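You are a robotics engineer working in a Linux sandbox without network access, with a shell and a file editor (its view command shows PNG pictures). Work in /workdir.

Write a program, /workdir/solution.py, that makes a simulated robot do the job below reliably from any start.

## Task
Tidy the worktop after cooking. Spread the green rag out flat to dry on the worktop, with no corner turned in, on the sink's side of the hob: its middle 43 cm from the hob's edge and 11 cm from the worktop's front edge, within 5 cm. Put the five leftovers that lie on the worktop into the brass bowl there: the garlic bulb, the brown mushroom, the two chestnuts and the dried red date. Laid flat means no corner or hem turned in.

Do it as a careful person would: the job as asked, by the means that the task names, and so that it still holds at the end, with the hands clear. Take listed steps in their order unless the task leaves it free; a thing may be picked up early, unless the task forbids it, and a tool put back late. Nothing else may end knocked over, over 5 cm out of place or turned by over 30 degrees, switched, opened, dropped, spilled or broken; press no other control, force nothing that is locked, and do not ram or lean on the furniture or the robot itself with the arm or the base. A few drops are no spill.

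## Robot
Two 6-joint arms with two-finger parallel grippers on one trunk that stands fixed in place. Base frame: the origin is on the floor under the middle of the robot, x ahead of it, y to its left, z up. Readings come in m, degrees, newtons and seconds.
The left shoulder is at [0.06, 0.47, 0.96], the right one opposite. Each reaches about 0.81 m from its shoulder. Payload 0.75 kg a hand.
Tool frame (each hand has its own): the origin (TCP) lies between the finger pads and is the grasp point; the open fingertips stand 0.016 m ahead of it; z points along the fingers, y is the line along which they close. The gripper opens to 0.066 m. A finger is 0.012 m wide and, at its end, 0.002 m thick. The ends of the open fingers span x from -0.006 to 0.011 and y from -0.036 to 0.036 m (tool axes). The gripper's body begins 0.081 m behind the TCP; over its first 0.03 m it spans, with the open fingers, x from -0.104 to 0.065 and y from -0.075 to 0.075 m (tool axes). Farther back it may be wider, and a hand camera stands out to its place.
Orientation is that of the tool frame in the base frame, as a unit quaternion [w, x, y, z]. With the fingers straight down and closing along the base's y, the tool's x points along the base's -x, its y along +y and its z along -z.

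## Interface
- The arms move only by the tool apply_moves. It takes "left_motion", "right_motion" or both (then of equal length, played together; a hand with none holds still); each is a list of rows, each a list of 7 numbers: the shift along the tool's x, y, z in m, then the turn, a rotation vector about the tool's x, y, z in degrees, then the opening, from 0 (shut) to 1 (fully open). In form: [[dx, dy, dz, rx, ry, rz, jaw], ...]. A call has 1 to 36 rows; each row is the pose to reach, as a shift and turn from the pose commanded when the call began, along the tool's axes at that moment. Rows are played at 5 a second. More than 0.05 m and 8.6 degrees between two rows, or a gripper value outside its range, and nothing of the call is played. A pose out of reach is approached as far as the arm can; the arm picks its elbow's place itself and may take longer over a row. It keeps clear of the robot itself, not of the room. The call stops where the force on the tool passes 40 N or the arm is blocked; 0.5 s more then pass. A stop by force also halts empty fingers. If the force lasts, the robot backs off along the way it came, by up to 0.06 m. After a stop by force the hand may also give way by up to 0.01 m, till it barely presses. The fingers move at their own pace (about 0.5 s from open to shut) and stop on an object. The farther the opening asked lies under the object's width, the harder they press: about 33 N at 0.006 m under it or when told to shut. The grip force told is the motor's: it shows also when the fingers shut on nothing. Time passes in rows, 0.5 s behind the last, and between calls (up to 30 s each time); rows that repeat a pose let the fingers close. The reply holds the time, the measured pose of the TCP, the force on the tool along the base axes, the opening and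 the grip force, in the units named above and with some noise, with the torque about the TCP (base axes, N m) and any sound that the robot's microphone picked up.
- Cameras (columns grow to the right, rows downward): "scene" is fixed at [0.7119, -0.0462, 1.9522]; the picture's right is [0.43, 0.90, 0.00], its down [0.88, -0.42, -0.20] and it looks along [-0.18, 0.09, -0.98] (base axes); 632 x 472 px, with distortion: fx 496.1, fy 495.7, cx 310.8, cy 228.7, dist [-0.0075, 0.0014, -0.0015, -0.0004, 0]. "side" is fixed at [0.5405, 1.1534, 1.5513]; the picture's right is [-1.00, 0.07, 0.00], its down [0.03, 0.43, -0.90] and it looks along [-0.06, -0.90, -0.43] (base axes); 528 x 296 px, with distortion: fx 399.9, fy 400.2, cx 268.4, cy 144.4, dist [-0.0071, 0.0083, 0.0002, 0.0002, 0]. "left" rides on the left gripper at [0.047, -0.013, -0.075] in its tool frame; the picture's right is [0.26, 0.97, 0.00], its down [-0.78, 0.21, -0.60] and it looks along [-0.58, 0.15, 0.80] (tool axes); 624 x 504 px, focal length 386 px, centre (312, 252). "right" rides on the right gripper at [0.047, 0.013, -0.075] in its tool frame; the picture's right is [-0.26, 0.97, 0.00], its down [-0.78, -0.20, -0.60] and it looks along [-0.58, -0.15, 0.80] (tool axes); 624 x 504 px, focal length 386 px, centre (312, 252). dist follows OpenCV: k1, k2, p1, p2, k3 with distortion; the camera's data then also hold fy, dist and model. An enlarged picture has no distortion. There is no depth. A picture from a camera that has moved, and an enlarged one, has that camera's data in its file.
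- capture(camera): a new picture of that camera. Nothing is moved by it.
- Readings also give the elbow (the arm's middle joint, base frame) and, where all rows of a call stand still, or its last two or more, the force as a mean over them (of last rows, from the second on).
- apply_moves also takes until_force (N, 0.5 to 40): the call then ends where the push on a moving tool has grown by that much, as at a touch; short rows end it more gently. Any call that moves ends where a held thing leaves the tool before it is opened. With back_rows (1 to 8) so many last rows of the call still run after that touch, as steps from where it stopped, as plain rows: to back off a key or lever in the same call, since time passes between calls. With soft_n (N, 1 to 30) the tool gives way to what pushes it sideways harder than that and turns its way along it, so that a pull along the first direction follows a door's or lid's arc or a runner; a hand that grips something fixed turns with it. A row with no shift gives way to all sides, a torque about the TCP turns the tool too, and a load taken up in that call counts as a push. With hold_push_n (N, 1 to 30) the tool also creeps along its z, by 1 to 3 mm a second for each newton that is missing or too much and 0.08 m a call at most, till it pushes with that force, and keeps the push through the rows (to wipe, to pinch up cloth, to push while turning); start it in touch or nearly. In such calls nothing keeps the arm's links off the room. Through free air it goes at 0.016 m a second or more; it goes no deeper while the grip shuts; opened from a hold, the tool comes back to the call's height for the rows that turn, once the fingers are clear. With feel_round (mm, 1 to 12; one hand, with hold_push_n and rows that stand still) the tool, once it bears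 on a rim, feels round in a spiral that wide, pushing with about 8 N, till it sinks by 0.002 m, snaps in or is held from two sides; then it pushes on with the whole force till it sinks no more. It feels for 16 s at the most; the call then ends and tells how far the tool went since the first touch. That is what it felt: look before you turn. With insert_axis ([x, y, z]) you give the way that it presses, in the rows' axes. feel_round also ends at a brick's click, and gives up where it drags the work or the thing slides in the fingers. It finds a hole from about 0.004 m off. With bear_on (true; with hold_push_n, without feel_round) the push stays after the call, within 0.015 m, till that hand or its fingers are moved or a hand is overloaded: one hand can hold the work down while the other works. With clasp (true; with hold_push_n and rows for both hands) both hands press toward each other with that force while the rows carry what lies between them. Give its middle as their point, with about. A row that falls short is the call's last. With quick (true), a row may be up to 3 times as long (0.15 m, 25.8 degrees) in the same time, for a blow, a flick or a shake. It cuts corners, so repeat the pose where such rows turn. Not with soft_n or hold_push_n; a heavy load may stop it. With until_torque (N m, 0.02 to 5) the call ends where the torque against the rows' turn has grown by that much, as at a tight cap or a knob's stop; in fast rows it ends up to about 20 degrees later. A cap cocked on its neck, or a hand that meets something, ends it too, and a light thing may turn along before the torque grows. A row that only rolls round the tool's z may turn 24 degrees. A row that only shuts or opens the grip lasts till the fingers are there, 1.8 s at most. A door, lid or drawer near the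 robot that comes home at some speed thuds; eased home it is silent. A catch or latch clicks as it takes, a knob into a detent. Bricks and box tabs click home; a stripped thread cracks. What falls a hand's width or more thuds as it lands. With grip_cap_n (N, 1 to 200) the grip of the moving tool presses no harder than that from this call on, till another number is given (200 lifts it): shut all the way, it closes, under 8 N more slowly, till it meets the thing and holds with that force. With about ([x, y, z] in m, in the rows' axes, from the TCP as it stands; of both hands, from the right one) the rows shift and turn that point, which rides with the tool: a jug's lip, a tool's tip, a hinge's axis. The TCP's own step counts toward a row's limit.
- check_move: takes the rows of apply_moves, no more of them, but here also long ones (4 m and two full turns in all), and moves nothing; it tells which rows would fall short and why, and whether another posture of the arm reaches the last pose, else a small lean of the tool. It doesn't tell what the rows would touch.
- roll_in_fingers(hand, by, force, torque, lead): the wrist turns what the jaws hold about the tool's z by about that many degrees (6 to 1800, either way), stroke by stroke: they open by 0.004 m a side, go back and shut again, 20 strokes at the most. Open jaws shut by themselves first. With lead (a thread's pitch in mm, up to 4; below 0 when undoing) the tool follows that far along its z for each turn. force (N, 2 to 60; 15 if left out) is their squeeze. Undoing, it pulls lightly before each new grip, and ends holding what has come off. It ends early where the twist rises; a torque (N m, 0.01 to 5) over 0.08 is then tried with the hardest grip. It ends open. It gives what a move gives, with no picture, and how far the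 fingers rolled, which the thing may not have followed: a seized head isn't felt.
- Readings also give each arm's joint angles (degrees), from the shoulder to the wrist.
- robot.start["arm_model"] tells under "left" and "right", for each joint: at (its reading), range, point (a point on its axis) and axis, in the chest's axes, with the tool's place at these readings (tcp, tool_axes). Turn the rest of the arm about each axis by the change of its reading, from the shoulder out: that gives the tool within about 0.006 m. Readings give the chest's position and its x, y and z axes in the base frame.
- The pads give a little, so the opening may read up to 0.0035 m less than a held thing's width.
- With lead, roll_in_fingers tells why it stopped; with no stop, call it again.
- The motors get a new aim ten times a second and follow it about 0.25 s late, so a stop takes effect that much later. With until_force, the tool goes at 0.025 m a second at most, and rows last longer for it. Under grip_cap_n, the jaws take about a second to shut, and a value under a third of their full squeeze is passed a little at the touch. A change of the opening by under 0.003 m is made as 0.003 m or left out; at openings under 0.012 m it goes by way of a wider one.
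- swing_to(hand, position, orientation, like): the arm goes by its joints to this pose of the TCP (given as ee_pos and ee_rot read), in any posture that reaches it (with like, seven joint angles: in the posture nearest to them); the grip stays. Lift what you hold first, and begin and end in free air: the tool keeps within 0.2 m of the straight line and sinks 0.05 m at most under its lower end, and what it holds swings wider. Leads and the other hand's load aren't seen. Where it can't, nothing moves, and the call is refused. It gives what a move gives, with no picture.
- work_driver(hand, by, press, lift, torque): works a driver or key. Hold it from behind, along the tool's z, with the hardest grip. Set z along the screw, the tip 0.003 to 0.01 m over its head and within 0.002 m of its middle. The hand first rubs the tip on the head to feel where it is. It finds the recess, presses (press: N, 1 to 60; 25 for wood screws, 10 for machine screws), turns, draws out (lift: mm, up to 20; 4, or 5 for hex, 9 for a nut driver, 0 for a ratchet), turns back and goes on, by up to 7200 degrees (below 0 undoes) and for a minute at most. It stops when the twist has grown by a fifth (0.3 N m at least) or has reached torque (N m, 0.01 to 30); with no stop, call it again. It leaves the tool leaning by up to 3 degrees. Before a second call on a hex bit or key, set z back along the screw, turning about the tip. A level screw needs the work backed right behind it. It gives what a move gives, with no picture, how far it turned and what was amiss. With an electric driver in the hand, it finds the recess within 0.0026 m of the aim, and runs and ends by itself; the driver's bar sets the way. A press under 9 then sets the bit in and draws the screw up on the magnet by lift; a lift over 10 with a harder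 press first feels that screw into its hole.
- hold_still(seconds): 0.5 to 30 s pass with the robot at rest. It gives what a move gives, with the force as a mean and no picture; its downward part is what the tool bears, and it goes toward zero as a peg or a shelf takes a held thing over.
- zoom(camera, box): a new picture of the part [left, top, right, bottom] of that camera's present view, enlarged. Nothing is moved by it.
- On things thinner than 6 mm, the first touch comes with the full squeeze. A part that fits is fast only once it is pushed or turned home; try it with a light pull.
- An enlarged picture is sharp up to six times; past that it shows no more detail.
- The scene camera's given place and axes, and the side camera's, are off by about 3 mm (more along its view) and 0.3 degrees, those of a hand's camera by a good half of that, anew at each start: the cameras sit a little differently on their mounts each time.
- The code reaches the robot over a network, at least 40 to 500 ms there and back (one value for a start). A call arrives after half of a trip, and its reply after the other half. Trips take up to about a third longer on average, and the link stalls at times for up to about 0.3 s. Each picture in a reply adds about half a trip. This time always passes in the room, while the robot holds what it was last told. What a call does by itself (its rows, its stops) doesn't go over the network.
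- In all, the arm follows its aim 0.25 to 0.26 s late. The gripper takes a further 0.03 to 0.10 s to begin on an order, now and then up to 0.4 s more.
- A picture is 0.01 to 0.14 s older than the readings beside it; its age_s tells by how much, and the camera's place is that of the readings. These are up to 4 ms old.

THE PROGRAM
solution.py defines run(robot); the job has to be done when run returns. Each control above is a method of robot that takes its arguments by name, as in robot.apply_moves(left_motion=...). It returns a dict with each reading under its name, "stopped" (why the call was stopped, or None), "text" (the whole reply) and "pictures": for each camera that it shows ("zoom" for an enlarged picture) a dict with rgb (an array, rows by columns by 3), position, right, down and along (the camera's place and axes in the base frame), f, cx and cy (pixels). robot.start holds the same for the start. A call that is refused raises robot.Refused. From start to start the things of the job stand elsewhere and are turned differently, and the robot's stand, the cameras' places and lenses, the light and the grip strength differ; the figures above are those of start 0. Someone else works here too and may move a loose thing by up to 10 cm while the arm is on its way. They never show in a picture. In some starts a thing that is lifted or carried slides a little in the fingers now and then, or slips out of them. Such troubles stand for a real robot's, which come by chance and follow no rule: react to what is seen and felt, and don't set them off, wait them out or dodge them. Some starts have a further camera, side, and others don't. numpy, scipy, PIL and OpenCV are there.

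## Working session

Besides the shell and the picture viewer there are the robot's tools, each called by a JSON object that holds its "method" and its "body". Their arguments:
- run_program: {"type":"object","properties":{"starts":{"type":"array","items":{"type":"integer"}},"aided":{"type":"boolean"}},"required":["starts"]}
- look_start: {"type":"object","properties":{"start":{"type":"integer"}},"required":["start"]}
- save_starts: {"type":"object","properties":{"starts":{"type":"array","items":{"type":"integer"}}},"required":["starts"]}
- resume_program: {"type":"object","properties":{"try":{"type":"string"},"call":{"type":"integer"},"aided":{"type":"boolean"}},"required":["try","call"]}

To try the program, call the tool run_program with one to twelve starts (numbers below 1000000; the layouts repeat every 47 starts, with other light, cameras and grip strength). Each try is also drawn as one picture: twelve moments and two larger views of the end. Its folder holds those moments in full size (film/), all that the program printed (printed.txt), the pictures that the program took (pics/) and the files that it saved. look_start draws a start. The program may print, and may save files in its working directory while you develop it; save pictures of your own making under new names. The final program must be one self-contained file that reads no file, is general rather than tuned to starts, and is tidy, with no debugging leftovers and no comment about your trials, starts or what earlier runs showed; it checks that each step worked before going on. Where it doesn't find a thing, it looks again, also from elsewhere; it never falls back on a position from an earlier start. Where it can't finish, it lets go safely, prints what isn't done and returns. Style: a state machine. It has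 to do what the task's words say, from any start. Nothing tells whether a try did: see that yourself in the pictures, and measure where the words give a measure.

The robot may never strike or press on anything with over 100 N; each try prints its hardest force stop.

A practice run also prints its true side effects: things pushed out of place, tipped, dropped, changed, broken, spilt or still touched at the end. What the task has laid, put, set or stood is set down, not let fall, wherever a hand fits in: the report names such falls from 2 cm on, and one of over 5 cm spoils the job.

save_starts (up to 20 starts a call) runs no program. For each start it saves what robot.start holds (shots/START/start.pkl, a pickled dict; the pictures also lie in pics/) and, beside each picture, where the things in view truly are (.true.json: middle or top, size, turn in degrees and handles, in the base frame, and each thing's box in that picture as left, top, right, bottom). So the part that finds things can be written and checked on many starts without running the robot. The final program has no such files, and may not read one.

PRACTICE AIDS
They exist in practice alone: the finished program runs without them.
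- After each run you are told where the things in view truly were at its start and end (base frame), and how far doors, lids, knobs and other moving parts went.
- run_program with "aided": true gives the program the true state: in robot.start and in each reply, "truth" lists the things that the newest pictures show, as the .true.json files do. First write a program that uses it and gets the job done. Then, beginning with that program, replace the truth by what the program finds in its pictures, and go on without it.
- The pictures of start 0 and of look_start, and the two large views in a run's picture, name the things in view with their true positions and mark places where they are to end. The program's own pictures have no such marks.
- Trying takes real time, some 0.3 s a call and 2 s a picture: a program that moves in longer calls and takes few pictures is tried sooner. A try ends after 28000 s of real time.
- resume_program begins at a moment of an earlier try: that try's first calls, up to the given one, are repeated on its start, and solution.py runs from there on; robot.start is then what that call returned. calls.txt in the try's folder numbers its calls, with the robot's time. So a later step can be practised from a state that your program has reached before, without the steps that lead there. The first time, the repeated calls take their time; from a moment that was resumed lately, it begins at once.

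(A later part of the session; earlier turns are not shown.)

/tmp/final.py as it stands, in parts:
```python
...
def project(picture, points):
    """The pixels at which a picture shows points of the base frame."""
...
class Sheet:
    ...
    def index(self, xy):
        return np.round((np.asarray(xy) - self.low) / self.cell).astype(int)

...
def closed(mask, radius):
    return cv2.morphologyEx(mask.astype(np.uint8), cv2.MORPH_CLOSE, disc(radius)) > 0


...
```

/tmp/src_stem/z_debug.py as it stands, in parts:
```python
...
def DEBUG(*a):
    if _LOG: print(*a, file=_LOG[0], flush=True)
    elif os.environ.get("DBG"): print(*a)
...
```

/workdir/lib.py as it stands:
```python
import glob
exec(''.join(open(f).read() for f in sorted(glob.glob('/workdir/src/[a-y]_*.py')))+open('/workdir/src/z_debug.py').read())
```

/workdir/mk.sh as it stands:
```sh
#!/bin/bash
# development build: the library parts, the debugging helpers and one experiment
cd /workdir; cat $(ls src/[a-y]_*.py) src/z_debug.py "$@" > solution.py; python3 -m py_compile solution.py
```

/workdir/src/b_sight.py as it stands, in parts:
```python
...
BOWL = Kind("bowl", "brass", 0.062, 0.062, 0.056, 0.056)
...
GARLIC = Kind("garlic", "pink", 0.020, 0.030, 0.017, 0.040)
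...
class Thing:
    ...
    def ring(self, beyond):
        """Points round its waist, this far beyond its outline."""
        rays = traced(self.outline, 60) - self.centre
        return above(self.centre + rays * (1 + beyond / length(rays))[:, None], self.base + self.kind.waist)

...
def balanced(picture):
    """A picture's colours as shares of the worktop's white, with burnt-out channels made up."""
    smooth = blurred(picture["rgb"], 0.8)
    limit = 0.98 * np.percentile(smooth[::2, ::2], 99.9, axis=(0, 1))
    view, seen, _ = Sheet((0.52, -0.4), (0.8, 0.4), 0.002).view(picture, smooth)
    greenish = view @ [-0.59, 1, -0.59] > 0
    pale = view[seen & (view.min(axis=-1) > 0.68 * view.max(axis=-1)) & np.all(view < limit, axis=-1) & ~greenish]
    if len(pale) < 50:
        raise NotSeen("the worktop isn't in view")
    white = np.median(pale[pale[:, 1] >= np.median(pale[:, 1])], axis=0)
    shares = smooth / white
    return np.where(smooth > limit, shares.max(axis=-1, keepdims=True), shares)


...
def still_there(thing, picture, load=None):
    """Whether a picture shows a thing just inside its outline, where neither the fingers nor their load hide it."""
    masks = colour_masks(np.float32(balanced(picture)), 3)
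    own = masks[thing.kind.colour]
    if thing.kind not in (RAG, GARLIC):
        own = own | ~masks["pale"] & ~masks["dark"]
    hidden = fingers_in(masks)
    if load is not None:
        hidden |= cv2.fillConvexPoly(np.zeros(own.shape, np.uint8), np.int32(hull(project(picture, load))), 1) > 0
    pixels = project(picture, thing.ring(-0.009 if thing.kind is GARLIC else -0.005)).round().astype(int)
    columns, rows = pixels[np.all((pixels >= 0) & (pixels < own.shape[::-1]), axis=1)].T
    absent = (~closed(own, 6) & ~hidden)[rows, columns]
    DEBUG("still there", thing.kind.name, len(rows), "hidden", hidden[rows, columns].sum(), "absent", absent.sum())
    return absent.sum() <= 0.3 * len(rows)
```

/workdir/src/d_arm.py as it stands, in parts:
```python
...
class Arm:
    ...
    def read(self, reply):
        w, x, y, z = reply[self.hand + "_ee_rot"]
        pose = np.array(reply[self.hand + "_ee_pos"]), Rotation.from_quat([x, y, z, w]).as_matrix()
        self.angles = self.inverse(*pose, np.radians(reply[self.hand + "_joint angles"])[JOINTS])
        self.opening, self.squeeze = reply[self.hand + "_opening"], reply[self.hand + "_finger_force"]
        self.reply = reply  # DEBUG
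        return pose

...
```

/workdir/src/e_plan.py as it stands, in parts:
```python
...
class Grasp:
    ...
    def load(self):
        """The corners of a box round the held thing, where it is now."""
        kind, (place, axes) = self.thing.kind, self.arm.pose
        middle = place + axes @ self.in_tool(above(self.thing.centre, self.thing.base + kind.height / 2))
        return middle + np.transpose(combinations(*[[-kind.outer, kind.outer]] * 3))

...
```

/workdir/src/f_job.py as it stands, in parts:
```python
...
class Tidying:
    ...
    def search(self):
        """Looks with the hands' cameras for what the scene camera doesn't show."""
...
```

```bash
cd /workdir && grep -A3 "STATE place" runs/045_start513/debug.txt | grep -v "STATE\|locate\|^--" | head -3; grep "still there bowl\|^look.*FAILED\|^PLAN" runs/045_start513/debug.txt | cut -c1-70; python3 - <<'E'
import re,cv2,numpy as np,glob
L=open('runs/045_start513/debug.txt').read().splitlines();ns=[]
for i,l in enumerate(L):
    if l=='STATE place' and any('still there bowl' in m for m in L[i:i+16]): ns.append(int(re.search(r'\[(\d+) capture',L[i+1])[1]))
fs=sorted(glob.glob('runs/045_start513/pics/*right.png'));print(ns,[f[-13:-10] for f in fs])
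E
```

```text
  [30 capture]
  [33 capture]
  [52 capture]
PLAN slide left [0.564 0.269 0.902] [0.58  0.062 0.902] tilt 32.0
PLAN date right bowl at [ 0.49  -0.274  0.896] yaw 1 tilt 0 width 0.02
look right FAILED
still there bowl 46 hidden 1 absent 14
PLAN date right bowl at [ 0.493 -0.279  0.896] yaw -18 tilt 0 width 0.
still there bowl 46 hidden 4 absent 13
PLAN chestnut right bowl at [0.486 0.077 0.898] yaw 52 tilt 44 width 0
look right FAILED
still there bowl 46 hidden 12 absent 10
PLAN chestnut right bowl at [0.486 0.131 0.897] yaw 55 tilt 54 width 0
look right FAILED
still there bowl 35 hidden 15 absent 3
PLAN mushroom right bowl at [ 0.622 -0.051  0.916] yaw 31 tilt 44 widt
look right FAILED
still there bowl 60 hidden 13 absent 22
PLAN mushroom right bowl at [ 0.623 -0.05   0.916] yaw 31 tilt 44 widt
look right FAILED
still there bowl 60 hidden 11 absent 22
PLAN mushroom left bowl at [ 0.627 -0.045  0.914] yaw -48 tilt 60 widt
look left FAILED
still there bowl 60 hidden 38 absent 0
PLAN garlic right bowl at [ 0.556 -0.231  0.898] yaw -28 tilt 0 width 
still there bowl 60 hidden 51 absent 0
[30, 52, 72, 91, 110, 133, 155, 174] ['000', '010', '029', '037', '041', '056', '064', '080', '089', '103', '110', '124', '131', '134', '146', '154', '157', '188', '195']
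```

```bash
cd /workdir && python3 - <<'E'
import cv2,numpy as np,glob
ims=[cv2.imread(f'runs/045_start513/pics/{n}_right.png') for n in ('037','089','131')]
cv2.imwrite('v/a.png',np.hstack([cv2.resize(i,None,fx=.6,fy=.6) for i in ims]))
E
```

```text
(no output)
```

View /workdir/v/a.png

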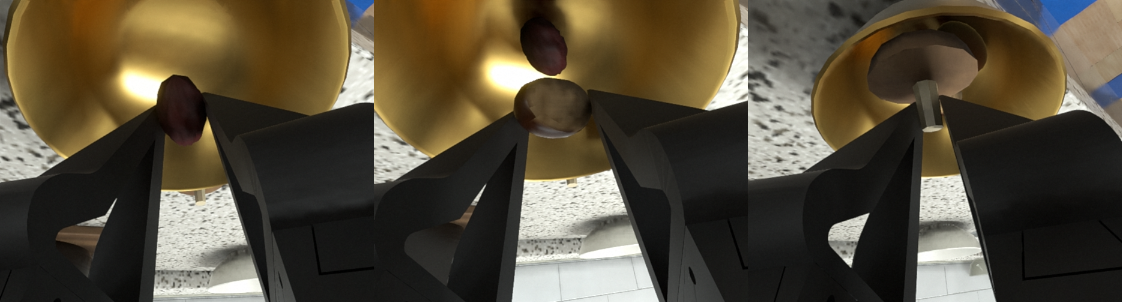

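```bash
cd /workdir && python3 - <<'E'
def edit(p,*pairs):
    s=open(p).read()
    for a,b in pairs:
        assert s.count(a)==1,(p,a)
        s=s.replace(a,b)
    open(p,'w').write(s)
edit('src/b_sight.py',
("""    pixels = project(picture, thing.ring(-0.009 if thing.kind is GARLIC else -0.005)).round().astype(int)
""","""    inset = {BOWL: 0.014, GARLIC: 0.009}.get(thing.kind, 0.005)
    pixels = project(picture, thing.ring(-inset)).round().astype(int)
"""))
E
./mk.sh; python3 - <<'E'
# how the check reacts to the pictures of the last run, with the bowl where it was and where it wasn't
import sys;sys.path.insert(0,'/workdir')
from lib import *
import json
def pic(path):
    p={k:(np.array(v) if isinstance(v,list) and k!='dist' else v) for k,v in json.load(open(path[:-3]+'json')).items()}
    p['rgb']=cv2.imread(path)[:,:,::-1].copy();return p
for n in ('037','064','089','110','131','154','195'):
    p=pic(f'runs/045_start513/pics/{n}_right.png')
    try: b=balanced(p);print(n,'white',np.median(p['rgb'].reshape(-1,3)/np.maximum(b.reshape(-1,3),1e-3),axis=0).round())
    except NotSeen as e: print(n,e)
E
```

```text
037 white [45. 45. 43.]
064 white [50. 50. 47.]
089 white [50. 49. 46.]
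110 white [78. 78. 73.]
131 white [51. 51. 49.]
154 white [51. 52. 49.]
195 white [232. 234. 223.]
```

```bash
cd /workdir && python3 - <<'E'
def edit(p,*pairs):
    s=open(p).read()
    for a,b in pairs:
        assert s.count(a)==1,(p,a)
        s=s.replace(a,b)
    open(p,'w').write(s)
edit('src/b_sight.py',
("""    white = np.median(pale[pale[:, 1] >= np.median(pale[:, 1])], axis=0)
""","""    # The grey fingers may cover most of it, so only the brighter part counts.
    least = max(np.median(pale[:, 1]), 0.6 * np.percentile(pale[:, 1], 99))
    white = np.median(pale[pale[:, 1] >= least], axis=0)
"""))
E
./mk.sh; python3 - <<'E'
import sys;sys.path.insert(0,'/workdir')
from lib import *
import json
def pic(path):
    p={k:(np.array(v) if isinstance(v,list) and k!='dist' else v) for k,v in json.load(open(path[:-3]+'json')).items()}
    p['rgb']=cv2.imread(path)[:,:,::-1].copy();return p
def white(p):
    try: return np.median(p['rgb'][...,1]/np.maximum(balanced(p)[...,1],1e-3)).round()
    except NotSeen as e: return -1
print([white(pic(f'runs/045_start513/pics/{n}_right.png')) for n in ('037','064','089','110','131','154','195')])
w=[white(pic(f)) for f in glob.glob('runs/039*/pics/*_right.png')+glob.glob('runs/039*/pics/*_left.png')];print(len(w),np.percentile(w,[0,1,5,50,100]))
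E
timeout 400 python3 t_see.py $(seq 0 46) 2>&1 | cut -c1-200 | head
```

```text
[np.float32(218.0), np.float32(227.0), np.float32(231.0), np.float32(238.0), np.float32(211.0), np.float32(210.0), np.float32(234.0)]
222 [151.   157.21 168.   209.   243.  ]
31 bias [2. 1.] corner [-1. -6.] ang -0.2  bowl [-4 -1] [124 124] date [-4 -2] [19 30] mush [-2 -2] [49 47] ches [-4 -1] [28 28] ches [-4 -2] [28 28]  MISSING
43 bias [-1.  4.] corner [-1. -5.] ang -0.3  bowl [-4 -3] [124 124] date [-5 -3] [21 30] mush [-2 -4] [51 50] ches [-4 -2] [29 29] ches [-5 -2] [32 28] garl [-3 -8] [49 56]
```

{"method": "run_program", "body": {"starts": [513]}}

```text
start 513: the program ran to its end; ended at 259 s after 131 calls; force stops 0; side effects: none; picture: runs/046_start513/film.png
truly, at the start (base frame, m): green rag middle [0.56, 0.299, 0.881], its own corners [[0.495, 0.359, 0.881], [0.528, 0.216, 0.881], [0.625, 0.239, 0.881], [0.591, 0.381, 0.881]], 100% lying open; worktop top [0.64, -0.1, 0.88], turned -90.0 degrees; dried jujube middle [0.485, -0.275, 0.888], turned -90.0 degrees; brass bowl middle [0.515, -0.114, 0.908], turned -90.0 degrees; garlic bulb middle [0.556, -0.227, 0.898], turned 45.0 degrees; shiitake mushroom middle [0.626, -0.048, 0.897], turned -84.0 degrees; chestnut middle [0.485, 0.075, 0.89], turned -90.0 degrees; chestnut middle [0.485, 0.13, 0.89], turned -90.0 degrees
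truly, at the end (base frame, m): green rag middle [0.584, 0.091, 0.881], its own corners [[0.534, 0.164, 0.881], [0.534, 0.017, 0.881], [0.633, 0.019, 0.881], [0.632, 0.164, 0.881]], 100% lying open; worktop top [0.64, -0.1, 0.88], turned -90.0 degrees; dried jujube middle [0.532, -0.124, 0.892], turned -59.0 degrees; brass bowl middle [0.515, -0.114, 0.908], turned -90.0 degrees; garlic bulb middle [0.526, -0.088, 0.914], turned 22.0 degrees; shiitake mushroom middle [0.519, -0.135, 0.918], turned -65.0 degrees; chestnut middle [0.516, -0.103, 0.894], turned -39.0 degrees; chestnut middle [0.502, -0.126, 0.894], turned -71.0 degrees
truly, parts that move: tap lever turns from 0 (shut) to 55 (open) degrees: 0 at the start, 0 to 0 on the way, 0 at the end; top kitchen drawer slides from 0 (shut) to 400 (open) mm: 0 at the start, 0 to 0 on the way, 0 at the end
The chestnut isn't between the fingers.
The rag is laid out and the leftovers are in the bowl.
```

```bash
cd /workdir && grep "still there bowl\|^look.*FAILED\|^PLAN" runs/046_start513/debug.txt | cut -c1-50
```

```text
PLAN slide left [0.564 0.269 0.902] [0.58  0.062 0
PLAN date right bowl at [ 0.49  -0.274  0.896] yaw
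look right FAILED
still there bowl 52 hidden 25 absent 0
PLAN chestnut right bowl at [0.486 0.077 0.898] ya
PLAN chestnut right bowl at [0.495 0.023 0.898] ya
still there bowl 47 hidden 34 absent 0
PLAN chestnut right bowl at [0.486 0.131 0.897] ya
still there bowl 60 hidden 46 absent 0
PLAN mushroom right bowl at [ 0.622 -0.051  0.916]
still there bowl 60 hidden 50 absent 0
PLAN garlic right bowl at [ 0.558 -0.225  0.898] y
look right FAILED
still there bowl 37 hidden 35 absent 0
```

```bash
cd /workdir && grep -h "^still there" runs/03[069]*/debug.txt runs/044*/debug.txt runs/046*/debug.txt | awk '{v=$4-$6; if($8>0) print $3, $8"/"v}' | sort | uniq -c | awk '{printf "%s %s x%s; ", $2,$3,$1}'; echo; cp src/b_sight.py /tmp/b_new.py; python3 - <<'E'
s=open('/workdir/src/b_sight.py').read()
open('/workdir/src/b_sight.py','w').write(s.replace("0.6 * np.percentile(pale[:, 1], 99)","0"))
E
python3 t_see.py 31 43 | cut -c1-200; cp /tmp/b_new.py src/b_sight.py
```

```text
bowl 1/20 x1; bowl 1/25 x1; bowl 1/29 x1; bowl 2/30 x1; bowl 3/30 x1; bowl 5/33 x1; bowl 7/29 x1; bowl 8/40 x1; bowl 9/31 x1; chestnut 27/27 x1; chestnut 36/36 x1; garlic 10/60 x1; garlic 11/59 x1; garlic 11/60 x5; garlic 12/56 x1; garlic 12/60 x2; garlic 13/60 x1; garlic 14/60 x2; garlic 15/60 x2; garlic 16/60 x1; garlic 3/60 x1; garlic 5/38 x1; garlic 5/60 x2; garlic 7/60 x3; garlic 8/60 x1; garlic 9/53 x1; garlic 9/60 x3; 
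31 bias [2. 1.] corner [-1. -6.] ang -0.2  bowl [-4 -1] [124 124] date [-4 -2] [19 30] mush [-2 -2] [49 47] ches [-4 -1] [28 28] ches [-4 -2] [28 28]  MISSING
43 bias [-1.  4.] corner [-1. -5.] ang -0.3  bowl [-4 -3] [124 124] date [-5 -3] [21 30] mush [-2 -4] [51 50] ches [-4 -2] [29 29] ches [-5 -2] [32 28] garl [-3 -8] [49 56]
```

```bash
cd /workdir && python3 - <<'E'
p='src/b_sight.py';s=open(p).read()
a=s[s.index("    absent = (~closed(own, 6)"):]
b='''    shown = closed(own, 6)[rows, columns][~hidden[rows, columns]]
    DEBUG("still there", thing.kind.name, len(rows), "hidden", hidden[rows, columns].sum(), "absent", np.sum(~shown))
    return np.sum(~shown) <= max(5, 0.4 * len(shown))
'''
open(p,'w').write(s.replace(a,b))
E
./mk.sh
```

```text
(no output)
```

{"method": "run_program", "body": {"starts": [477]}}

```text
start 477: the program ran to its end; ended at 243 s after 145 calls; force stops 0; side effects: none; picture: runs/047_start477/film.png
truly, at the start (base frame, m): green rag middle [0.56, 0.299, 0.881], its own corners [[0.495, 0.359, 0.881], [0.528, 0.216, 0.881], [0.625, 0.24, 0.881], [0.591, 0.381, 0.881]], 100% lying open; worktop top [0.64, -0.1, 0.88], turned -90.0 degrees; dried jujube middle [0.485, -0.275, 0.888], turned -90.0 degrees; brass bowl middle [0.515, -0.114, 0.908], turned -90.0 degrees; garlic bulb middle [0.578, -0.307, 0.898], turned 159.0 degrees; shiitake mushroom middle [0.545, 0.031, 0.897], turned -88.0 degrees; chestnut middle [0.485, 0.075, 0.89], turned -90.0 degrees; chestnut middle [0.485, 0.13, 0.89], turned -90.0 degrees
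truly, at the end (base frame, m): green rag middle [0.588, 0.089, 0.881], its own corners [[0.537, 0.162, 0.881], [0.539, 0.014, 0.881], [0.638, 0.016, 0.881], [0.635, 0.163, 0.881]], 100% lying open; worktop top [0.64, -0.1, 0.88], turned -90.0 degrees; dried jujube middle [0.518, -0.109, 0.892], turned -46.0 degrees; brass bowl middle [0.515, -0.114, 0.908], turned -90.0 degrees; garlic bulb middle [0.492, -0.133, 0.92], turned 142.0 degrees; shiitake mushroom middle [0.531, -0.1, 0.914], turned -50.0 degrees; chestnut middle [0.494, -0.112, 0.899], turned -58.0 degrees; chestnut middle [0.526, -0.136, 0.894], turned 161.0 degrees
truly, parts that move: top kitchen drawer slides from 0 (shut) to 400 (open) mm: 0 at the start, 0 to 0 on the way, 0 at the end; tap lever turns from 0 (shut) to 55 (open) degrees: 0 at the start, 0 to 0 on the way, 0 at the end
The mushroom isn't where it was.
The rag is laid out and the leftovers are in the bowl.
```

{"method": "run_program", "body": {"starts": [483,484,486,495,496,499,504,512,501,505,515,509]}}

```text
start 483: the program ran to its end; ended at 210 s after 136 calls; force stops 0; side effects: chestnut was let fall 3 cm into its place; chestnut was let fall 2 cm into its place; picture: runs/048_start483/film.png
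truly, at the start (base frame, m): green rag middle [0.61, 0.249, 0.881], its own corners [[0.545, 0.309, 0.881], [0.578, 0.166, 0.881], [0.675, 0.19, 0.881], [0.641, 0.331, 0.881]], 100% lying open; worktop top [0.69, -0.15, 0.88], turned -90.0 degrees; dried jujube middle [0.535, -0.325, 0.888], turned -90.0 degrees; brass bowl middle [0.565, -0.164, 0.908], turned -90.0 degrees; garlic bulb middle [0.593, -0.28, 0.898], turned 96.0 degrees; shiitake mushroom middle [0.609, 0.029, 0.897], turned -45.0 degrees; chestnut middle [0.535, 0.025, 0.89], turned -90.0 degrees; chestnut middle [0.535, 0.08, 0.89], turned -90.0 degrees
truly, at the end (base frame, m): green rag middle [0.632, 0.035, 0.881], its own corners [[0.583, 0.109, 0.881], [0.582, -0.039, 0.881], [0.681, -0.038, 0.881], [0.681, 0.107, 0.881]], 100% lying open; worktop top [0.69, -0.15, 0.88], turned -90.0 degrees; dried jujube middle [0.569, -0.149, 0.892], turned -37.0 degrees; brass bowl middle [0.565, -0.164, 0.908], turned -90.0 degrees; garlic bulb middle [0.545, -0.179, 0.921], turned 47.0 degrees; shiitake mushroom middle [0.582, -0.152, 0.914], turned 31.0 degrees; chestnut middle [0.54, -0.168, 0.894], turned -55.0 degrees; chestnut middle [0.571, -0.181, 0.895], turned -85.0 degrees
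truly, parts that move: top kitchen drawer slides from 0 (shut) to 400 (open) mm: 0 at the start, 0 to 0 on the way, 0 at the end; tap lever turns from 0 (shut) to 55 (open) degrees: 0 at the start, 0 to 0 on the way, 0 at the end
The rag is laid out and the leftovers are in the bowl.

start 484: the program ran to its end; ended at 323 s after 154 calls; force stops 0; side effects: none; picture: runs/048_start484/film.png
truly, at the start (base frame, m): green rag middle [0.61, 0.249, 0.881], its own corners [[0.545, 0.309, 0.881], [0.578, 0.166, 0.881], [0.675, 0.189, 0.881], [0.641, 0.331, 0.881]], 100% lying open; worktop top [0.69, -0.15, 0.88], turned -90.0 degrees; dried jujube middle [0.535, -0.325, 0.888], turned -90.0 degrees; brass bowl middle [0.565, -0.164, 0.908], turned -90.0 degrees; garlic bulb middle [0.658, -0.333, 0.898], turned 17.0 degrees; shiitake mushroom middle [0.626, 0.003, 0.897], turned 136.0 degrees; chestnut middle [0.535, 0.025, 0.89], turned -90.0 degrees; chestnut middle [0.535, 0.08, 0.89], turned -90.0 degrees
truly, at the end (base frame, m): green rag middle [0.637, 0.036, 0.881], its own corners [[0.58, 0.103, 0.881], [0.595, -0.043, 0.881], [0.693, -0.031, 0.881], [0.678, 0.113, 0.881]], 100% lying open; worktop top [0.69, -0.15, 0.88], turned -90.0 degrees; dried jujube middle [0.574, -0.15, 0.892], turned -30.0 degrees; brass bowl middle [0.565, -0.164, 0.908], turned -90.0 degrees; garlic bulb middle [0.542, -0.164, 0.92], turned 11.0 degrees; shiitake mushroom middle [0.583, -0.168, 0.912], turned 95.0 degrees; chestnut middle [0.555, -0.176, 0.894], turned -87.0 degrees; chestnut middle [0.556, -0.145, 0.899], turned -130.0 degrees
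truly, parts that move: top kitchen drawer slides from 0 (shut) to 400 (open) mm: 0 at the start, 0 to 0 on the way, 0 at the end; tap lever turns from 0 (shut) to 55 (open) degrees: 0 at the start, 0 to 0 on the way, 0 at the end
The rag is laid out and the leftovers are in the bowl.

start 486: the program ran to its end; ended at 210 s after 137 calls; force stops 0; side effects: shiitake mushroom was let fall 3 cm into its place; chestnut was let fall 3 cm into its place; picture: runs/048_start486/film.png
truly, at the start (base frame, m): green rag middle [0.56, 0.349, 0.881], its own corners [[0.495, 0.409, 0.881], [0.528, 0.266, 0.881], [0.625, 0.29, 0.881], [0.591, 0.431, 0.881]], 100% lying open; worktop top [0.64, -0.05, 0.88], turned -90.0 degrees; dried jujube middle [0.485, -0.225, 0.888], turned -90.0 degrees; brass bowl middle [0.515, -0.064, 0.908], turned -90.0 degrees; garlic bulb middle [0.638, -0.162, 0.898], turned 126.0 degrees; shiitake mushroom middle [0.564, 0.122, 0.897], turned 0.0 degrees; chestnut middle [0.485, 0.125, 0.89], turned -90.0 degrees; chestnut middle [0.485, 0.18, 0.89], turned -90.0 degrees
truly, at the end (base frame, m): green rag middle [0.587, 0.139, 0.881], its own corners [[0.534, 0.21, 0.881], [0.54, 0.064, 0.881], [0.639, 0.068, 0.881], [0.632, 0.214, 0.881]], 100% lying open; worktop top [0.64, -0.05, 0.88], turned -90.0 degrees; dried jujube middle [0.523, -0.048, 0.892], turned -57.0 degrees; brass bowl middle [0.515, -0.064, 0.908], turned -90.0 degrees; garlic bulb middle [0.493, -0.067, 0.92], turned 97.0 degrees; shiitake mushroom middle [0.536, -0.059, 0.918], turned 0.0 degrees; chestnut middle [0.499, -0.066, 0.894], turned -78.0 degrees; chestnut middle [0.526, -0.079, 0.894], turned -73.0 degrees
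truly, parts that move: top kitchen drawer slides from 0 (shut) to 400 (open) mm: 0 at the start, 0 to 0 on the way, 0 at the end; tap lever turns from 0 (shut) to 55 (open) degrees: 0 at the start, 0 to 0 on the way, 0 at the end
The rag is laid out and the leftovers are in the bowl.

start 495: the program ran to its end; ended at 336 s after 194 calls; force stops 0; side effects: chestnut was let fall 2 cm into its place; picture: runs/048_start495/film.png
truly, at the start (base frame, m): green rag middle [0.61, 0.299, 0.881], its own corners [[0.545, 0.359, 0.881], [0.578, 0.216, 0.881], [0.675, 0.239, 0.881], [0.641, 0.381, 0.881]], 100% lying open; worktop top [0.69, -0.1, 0.88], turned -90.0 degrees; dried jujube middle [0.535, -0.275, 0.888], turned -90.0 degrees; brass bowl middle [0.565, -0.114, 0.908], turned -90.0 degrees; garlic bulb middle [0.677, -0.192, 0.898], turned 72.0 degrees; shiitake mushroom middle [0.611, 0.052, 0.897], turned 157.0 degrees; chestnut middle [0.535, 0.075, 0.89], turned -90.0 degrees; chestnut middle [0.535, 0.13, 0.89], turned -90.0 degrees
truly, at the end (base frame, m): green rag middle [0.638, 0.088, 0.881], its own corners [[0.587, 0.16, 0.881], [0.59, 0.013, 0.881], [0.689, 0.015, 0.881], [0.685, 0.161, 0.881]], 100% lying open; worktop top [0.69, -0.1, 0.88], turned -90.0 degrees; dried jujube middle [0.569, -0.093, 0.892], turned -101.0 degrees; brass bowl middle [0.565, -0.114, 0.908], turned -90.0 degrees; garlic bulb middle [0.543, -0.125, 0.92], turned 44.0 degrees; shiitake mushroom middle [0.582, -0.098, 0.919], turned 151.0 degrees; chestnut middle [0.555, -0.125, 0.894], turned -90.0 degrees; chestnut middle [0.585, -0.117, 0.894], turned -47.0 degrees
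truly, parts that move: top kitchen drawer slides from 0 (shut) to 400 (open) mm: 0 at the start, 0 to 0 on the way, 0 at the end; tap lever turns from 0 (shut) to 55 (open) degrees: 0 at the start, 0 to 0 on the way, 0 at the end
The rag is laid out and the leftovers are in the bowl.

start 496: the program ran to its end; ended at 275 s after 177 calls; force stops 0; side effects: none; picture: runs/048_start496/film.png
truly, at the start (base frame, m): green rag middle [0.61, 0.299, 0.881], its own corners [[0.545, 0.359, 0.881], [0.578, 0.216, 0.881], [0.675, 0.239, 0.881], [0.641, 0.381, 0.881]], 100% lying open; worktop top [0.69, -0.1, 0.88], turned -90.0 degrees; dried jujube middle [0.535, -0.275, 0.888], turned -90.0 degrees; brass bowl middle [0.565, -0.114, 0.908], turned -90.0 degrees; garlic bulb middle [0.615, -0.273, 0.898], turned -164.0 degrees; shiitake mushroom middle [0.612, 0.077, 0.897], turned 89.0 degrees; chestnut middle [0.535, 0.075, 0.89], turned -90.0 degrees; chestnut middle [0.535, 0.13, 0.89], turned -90.0 degrees
truly, at the end (base frame, m): green rag middle [0.638, 0.09, 0.881], its own corners [[0.586, 0.163, 0.881], [0.59, 0.015, 0.881], [0.689, 0.019, 0.881], [0.684, 0.164, 0.881]], 100% lying open; worktop top [0.69, -0.1, 0.88], turned -90.0 degrees; dried jujube middle [0.567, -0.135, 0.892], turned -96.0 degrees; brass bowl middle [0.565, -0.114, 0.908], turned -90.0 degrees; garlic bulb middle [0.541, -0.127, 0.912], turned 146.0 degrees; shiitake mushroom middle [0.584, -0.103, 0.92], turned 82.0 degrees; chestnut middle [0.58, -0.11, 0.894], turned -89.0 degrees; chestnut middle [0.553, -0.103, 0.899], turned -97.0 degrees
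truly, parts that move: top kitchen drawer slides from 0 (shut) to 400 (open) mm: 0 at the start, 0 to 0 on the way, 0 at the end; tap lever turns from 0 (shut) to 55 (open) degrees: 0 at the start, 0 to 0 on the way, 0 at the end
The rag is laid out and the leftovers are in the bowl.

start 499: the program ran to its end; ended at 237 s after 154 calls; force stops 0; side effects: chestnut was let fall 2 cm into its place; picture: runs/048_start499/film.png
truly, at the start (base frame, m): green rag middle [0.61, 0.249, 0.881], its own corners [[0.545, 0.309, 0.881], [0.578, 0.166, 0.881], [0.675, 0.189, 0.881], [0.641, 0.331, 0.881]], 100% lying open; worktop top [0.69, -0.15, 0.88], turned -90.0 degrees; dried jujube middle [0.535, -0.325, 0.888], turned -90.0 degrees; brass bowl middle [0.565, -0.164, 0.908], turned -90.0 degrees; garlic bulb middle [0.613, -0.267, 0.898], turned -176.0 degrees; shiitake mushroom middle [0.602, -0.027, 0.897], turned 39.0 degrees; chestnut middle [0.535, 0.025, 0.89], turned -90.0 degrees; chestnut middle [0.535, 0.08, 0.89], turned -90.0 degrees
truly, at the end (base frame, m): green rag middle [0.636, 0.04, 0.881], its own corners [[0.587, 0.114, 0.881], [0.586, -0.035, 0.881], [0.685, -0.034, 0.881], [0.685, 0.112, 0.881]], 100% lying open; worktop top [0.69, -0.15, 0.88], turned -90.0 degrees; dried jujube middle [0.565, -0.147, 0.892], turned -84.0 degrees; brass bowl middle [0.565, -0.164, 0.908], turned -90.0 degrees; garlic bulb middle [0.538, -0.153, 0.913], turned 95.0 degrees; shiitake mushroom middle [0.589, -0.164, 0.92], turned -57.0 degrees; chestnut middle [0.552, -0.173, 0.894], turned -57.0 degrees; chestnut middle [0.583, -0.169, 0.894], turned -177.0 degrees
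truly, parts that move: top kitchen drawer slides from 0 (shut) to 400 (open) mm: 0 at the start, 0 to 0 on the way, 0 at the end; tap lever turns from 0 (shut) to 55 (open) degrees: 0 at the start, 0 to 0 on the way, 0 at the end
The rag is laid out and the leftovers are in the bowl.

start 504: the program ran to its end; ended at 250 s after 137 calls; force stops 0; side effects: none; picture: runs/048_start504/film.png
truly, at the start (base frame, m): green rag middle [0.61, 0.249, 0.881], its own corners [[0.545, 0.309, 0.881], [0.578, 0.166, 0.881], [0.675, 0.189, 0.881], [0.641, 0.331, 0.881]], 100% lying open; worktop top [0.69, -0.15, 0.88], turned -90.0 degrees; dried jujube middle [0.535, -0.325, 0.888], turned -90.0 degrees; brass bowl middle [0.565, -0.164, 0.908], turned -90.0 degrees; garlic bulb middle [0.544, -0.257, 0.898], turned -90.0 degrees; shiitake mushroom middle [0.633, -0.007, 0.897], turned -3.0 degrees; chestnut middle [0.535, 0.025, 0.89], turned -90.0 degrees; chestnut middle [0.535, 0.08, 0.89], turned -90.0 degrees
truly, at the end (base frame, m): green rag middle [0.634, 0.035, 0.881], its own corners [[0.584, 0.109, 0.881], [0.584, -0.04, 0.881], [0.683, -0.038, 0.881], [0.683, 0.108, 0.881]], 100% lying open; worktop top [0.69, -0.15, 0.88], turned -90.0 degrees; brass bowl middle [0.565, -0.164, 0.908], turned -90.0 degrees; garlic bulb middle [0.541, -0.18, 0.921], turned -128.0 degrees; shiitake mushroom middle [0.583, -0.166, 0.911], turned 45.0 degrees; chestnut middle [0.553, -0.174, 0.894], turned -100.0 degrees; chestnut middle [0.549, -0.148, 0.9], turned -141.0 degrees
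truly, parts that move: top kitchen drawer slides from 0 (shut) to 400 (open) mm: 0 at the start, 0 to 0 on the way, 0 at the end; tap lever turns from 0 (shut) to 55 (open) degrees: 0 at the start, 0 to 0 on the way, 0 at the end
The rag is laid out and the leftovers are in the bowl.

start 512: the program ran to its end; ended at 250 s after 155 calls; force stops 0; side effects: none; picture: runs/048_start512/film.png
truly, at the start (base frame, m): green rag middle [0.61, 0.299, 0.881], its own corners [[0.545, 0.359, 0.881], [0.578, 0.216, 0.881], [0.675, 0.24, 0.881], [0.641, 0.381, 0.881]], 100% lying open; worktop top [0.69, -0.1, 0.88], turned -90.0 degrees; dried jujube middle [0.535, -0.275, 0.888], turned -90.0 degrees; brass bowl middle [0.565, -0.114, 0.908], turned -90.0 degrees; garlic bulb middle [0.606, -0.301, 0.898], turned -58.0 degrees; shiitake mushroom middle [0.624, -0.009, 0.897], turned 87.0 degrees; chestnut middle [0.535, 0.075, 0.89], turned -90.0 degrees; chestnut middle [0.535, 0.13, 0.89], turned -90.0 degrees
truly, at the end (base frame, m): green rag middle [0.637, 0.09, 0.881], its own corners [[0.588, 0.164, 0.881], [0.588, 0.016, 0.881], [0.687, 0.017, 0.881], [0.686, 0.164, 0.881]], 100% lying open; worktop top [0.69, -0.1, 0.88], turned -90.0 degrees; dried jujube middle [0.581, -0.097, 0.896], turned -50.0 degrees; brass bowl middle [0.565, -0.114, 0.908], turned -90.0 degrees; garlic bulb middle [0.541, -0.109, 0.918], turned -101.0 degrees; shiitake mushroom middle [0.587, -0.115, 0.916], turned 150.0 degrees; chestnut middle [0.555, -0.138, 0.895], turned -21.0 degrees; chestnut middle [0.561, -0.107, 0.899], turned -49.0 degrees
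truly, parts that move: top kitchen drawer slides from 0 (shut) to 400 (open) mm: 0 at the start, 0 to 0 on the way, 0 at the end; tap lever turns from 0 (shut) to 55 (open) degrees: 0 at the start, 0 to 0 on the way, 0 at the end
The rag is laid out and the leftovers are in the bowl.

start 501: the program ran to its end; ended at 217 s after 136 calls; force stops 0; side effects: none; picture: runs/048_start501/film.png
truly, at the start (base frame, m): green rag middle [0.56, 0.299, 0.881], its own corners [[0.495, 0.359, 0.881], [0.528, 0.216, 0.881], [0.625, 0.239, 0.881], [0.591, 0.381, 0.881]], 100% lying open; worktop top [0.64, -0.1, 0.88], turned -90.0 degrees; dried jujube middle [0.485, -0.275, 0.888], turned -90.0 degrees; brass bowl middle [0.515, -0.114, 0.908], turned -90.0 degrees; garlic bulb middle [0.573, -0.227, 0.898], turned 155.0 degrees; shiitake mushroom middle [0.598, 0.003, 0.897], turned 15.0 degrees; chestnut middle [0.485, 0.075, 0.89], turned -90.0 degrees; chestnut middle [0.485, 0.13, 0.89], turned -90.0 degrees
truly, at the end (base frame, m): green rag middle [0.589, 0.085, 0.881], its own corners [[0.539, 0.158, 0.881], [0.539, 0.01, 0.881], [0.638, 0.012, 0.881], [0.637, 0.158, 0.881]], 100% lying open; worktop top [0.64, -0.1, 0.88], turned -90.0 degrees; dried jujube middle [0.519, -0.097, 0.892], turned -85.0 degrees; brass bowl middle [0.515, -0.114, 0.908], turned -90.0 degrees; garlic bulb middle [0.49, -0.131, 0.919], turned 156.0 degrees; shiitake mushroom middle [0.531, -0.098, 0.917], turned 24.0 degrees; chestnut middle [0.504, -0.118, 0.894], turned -47.0 degrees; chestnut middle [0.528, -0.127, 0.896], turned -79.0 degrees
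truly, parts that move: top kitchen drawer slides from 0 (shut) to 400 (open) mm: 0 at the start, 0 to 0 on the way, 0 at the end; middle kitchen drawer slides from 0 (shut) to 400 (open) mm: 0 at the start, 0 to 0 on the way, 0 at the end; tap lever turns from 0 (shut) to 55 (open) degrees: 0 at the start, 0 to 0 on the way, 0 at the end
The rag is laid out and the leftovers are in the bowl.

start 505: the program ran to its end; ended at 236 s after 135 calls; force stops 0; side effects: shiitake mushroom was let fall 2 cm into its place; picture: runs/048_start505/film.png
truly, at the start (base frame, m): green rag middle [0.56, 0.299, 0.881], its own corners [[0.495, 0.359, 0.881], [0.528, 0.216, 0.881], [0.625, 0.239, 0.881], [0.591, 0.381, 0.881]], 100% lying open; worktop top [0.64, -0.1, 0.88], turned -90.0 degrees; dried jujube middle [0.485, -0.275, 0.888], turned -90.0 degrees; brass bowl middle [0.515, -0.114, 0.908], turned -90.0 degrees; garlic bulb middle [0.525, -0.219, 0.898], turned -79.0 degrees; shiitake mushroom middle [0.553, 0.096, 0.897], turned -30.0 degrees; chestnut middle [0.485, 0.075, 0.89], turned -90.0 degrees; chestnut middle [0.485, 0.13, 0.89], turned -90.0 degrees
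truly, at the end (base frame, m): green rag middle [0.582, 0.096, 0.881], its own corners [[0.53, 0.168, 0.881], [0.534, 0.021, 0.881], [0.633, 0.024, 0.881], [0.628, 0.17, 0.881]], 100% lying open; worktop top [0.64, -0.1, 0.88], turned -90.0 degrees; dried jujube middle [0.509, -0.13, 0.892], turned -60.0 degrees; brass bowl middle [0.515, -0.114, 0.908], turned -90.0 degrees; garlic bulb middle [0.51, -0.138, 0.919], turned -71.0 degrees; shiitake mushroom middle [0.519, -0.098, 0.908], turned 26.0 degrees; chestnut middle [0.537, -0.128, 0.895], turned -156.0 degrees; chestnut middle [0.486, -0.118, 0.898], turned -1.0 degrees
truly, parts that move: top kitchen drawer slides from 0 (shut) to 400 (open) mm: 0 at the start, 0 to 0 on the way, 0 at the end; tap lever turns from 0 (shut) to 55 (open) degrees: 0 at the start, 0 to 0 on the way, 0 at the end
The rag is laid out and the leftovers are in the bowl.

start 515: the program ran to its end; ended at 243 s after 137 calls; force stops 0; side effects: none; picture: runs/048_start515/film.png
truly, at the start (base frame, m): green rag middle [0.56, 0.299, 0.881], its own corners [[0.495, 0.359, 0.881], [0.528, 0.216, 0.881], [0.625, 0.24, 0.881], [0.591, 0.381, 0.881]], 100% lying open; worktop top [0.64, -0.1, 0.88], turned -90.0 degrees; dried jujube middle [0.485, -0.275, 0.888], turned -90.0 degrees; brass bowl middle [0.515, -0.114, 0.908], turned -90.0 degrees; garlic bulb middle [0.608, -0.298, 0.898], turned 88.0 degrees; shiitake mushroom middle [0.566, 0.089, 0.897], turned 67.0 degrees; chestnut middle [0.485, 0.075, 0.89], turned -90.0 degrees; chestnut middle [0.485, 0.13, 0.89], turned -90.0 degrees
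truly, at the end (base frame, m): green rag middle [0.586, 0.088, 0.881], its own corners [[0.536, 0.161, 0.881], [0.536, 0.013, 0.881], [0.635, 0.015, 0.881], [0.635, 0.161, 0.881]], 100% lying open; worktop top [0.64, -0.1, 0.88], turned -90.0 degrees; dried jujube middle [0.498, -0.125, 0.892], turned 11.0 degrees; brass bowl middle [0.515, -0.114, 0.908], turned -90.0 degrees; garlic bulb middle [0.509, -0.136, 0.919], turned 77.0 degrees; shiitake mushroom middle [0.53, -0.097, 0.916], turned 114.0 degrees; chestnut middle [0.53, -0.115, 0.894], turned -85.0 degrees; chestnut middle [0.505, -0.099, 0.894], turned -157.0 degrees
truly, parts that move: top kitchen drawer slides from 0 (shut) to 400 (open) mm: 0 at the start, 0 to 0 on the way, 0 at the end; tap lever turns from 0 (shut) to 55 (open) degrees: 0 at the start, 0 to 0 on the way, 0 at the end
The rag is laid out and the leftovers are in the bowl.

start 509: the program ran to its end; ended at 289 s after 158 calls; force stops 0; side effects: none; picture: runs/048_start509/film.png
truly, at the start (base frame, m): green rag middle [0.56, 0.299, 0.881], its own corners [[0.495, 0.359, 0.881], [0.528, 0.216, 0.881], [0.625, 0.239, 0.881], [0.591, 0.381, 0.881]], 100% lying open; worktop top [0.64, -0.1, 0.88], turned -90.0 degrees; dried jujube middle [0.485, -0.275, 0.888], turned -90.0 degrees; brass bowl middle [0.515, -0.114, 0.908], turned -90.0 degrees; garlic bulb middle [0.617, -0.215, 0.898], turned 10.0 degrees; shiitake mushroom middle [0.578, 0.091, 0.897], turned 94.0 degrees; chestnut middle [0.485, 0.075, 0.89], turned -90.0 degrees; chestnut middle [0.485, 0.13, 0.89], turned -90.0 degrees
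truly, at the end (base frame, m): green rag middle [0.585, 0.091, 0.881], its own corners [[0.534, 0.163, 0.881], [0.537, 0.016, 0.881], [0.636, 0.019, 0.881], [0.632, 0.165, 0.881]], 100% lying open; worktop top [0.64, -0.1, 0.88], turned -90.0 degrees; dried jujube middle [0.499, -0.099, 0.892], turned -41.0 degrees; brass bowl middle [0.515, -0.114, 0.908], turned -90.0 degrees; garlic bulb middle [0.503, -0.129, 0.911], turned -13.0 degrees; shiitake mushroom middle [0.532, -0.096, 0.921], turned 116.0 degrees; chestnut middle [0.523, -0.109, 0.894], turned -105.0 degrees; chestnut middle [0.535, -0.129, 0.897], turned -155.0 degrees
truly, parts that move: top kitchen drawer slides from 0 (shut) to 400 (open) mm: 0 at the start, 0 to 0 on the way, 0 at the end; tap lever turns from 0 (shut) to 55 (open) degrees: 0 at the start, 0 to 0 on the way, 0 at the end
The rag is laid out and the leftovers are in the bowl.
```

```bash
cd /workdir && ls && cat final.sh && cat mk.sh && wc -l src/*.py && ls -d runs/* 2>/dev/null | tail -20
```

```text
__pycache__
exp
final.sh
final_v1.py
geo.py
kin.py
lib.py
mk.sh
montage.py
pics
reg.py
runs
shots
show.sh
solution.py
src
src_bak1
start0
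t_bowl.py
t_bowl2.py
t_bowlmoved.py
t_col.py
t_col2.py
t_fr.py
t_fr2.py
t_fr3.py
t_fr4.py
t_grip.py
t_h.py
t_margin.py
t_mos.py
t_moved.py
t_pink.py
t_plan.py
t_reg.py
t_reg2.py
t_rel.py
t_see.py
t_settle.py
t_shape.py
t_slide.py
t_slips.py
t_slips2.py
t_stress.py
t_tips.py
t_v.py
t_w.py
t_wb.py
v
#!/bin/bash
# final build: the library parts without the debugging lines
cd /workdir
cat src/[a-y]_*.py | grep -v '^\s*DEBUG(\|^\s*SHOW(\|# DEBUG$' | python3 -c "
import sys;sys.stdout.write(sys.stdin.read().rstrip()+'\n')" > ${1:-solution.py}
python3 -m py_compile ${1:-solution.py} && ! grep -n 'DEBUG\|SHOW' ${1:-solution.py}
#!/bin/bash
# development build: the library parts, the debugging helpers and one experiment
cd /workdir; cat $(ls src/[a-y]_*.py) src/z_debug.py "$@" > solution.py; python3 -m py_compile solution.py
  190 src/a_geometry.py
  295 src/b_sight.py
   79 src/c_speckles.py
  235 src/d_arm.py
  342 src/e_plan.py
  278 src/f_job.py
   50 src/z_debug.py
 1469 total
runs/044_start567
runs/044_start569
runs/044_start571
runs/044_start572
runs/044_start575
runs/045_start513
runs/046_start513
runs/047_start477
runs/048_start483
runs/048_start484
runs/048_start486
runs/048_start495
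runs/048_start496
runs/048_start499
runs/048_start501
runs/048_start504
runs/048_start505
runs/048_start509
runs/048_start512
runs/048_start515
```

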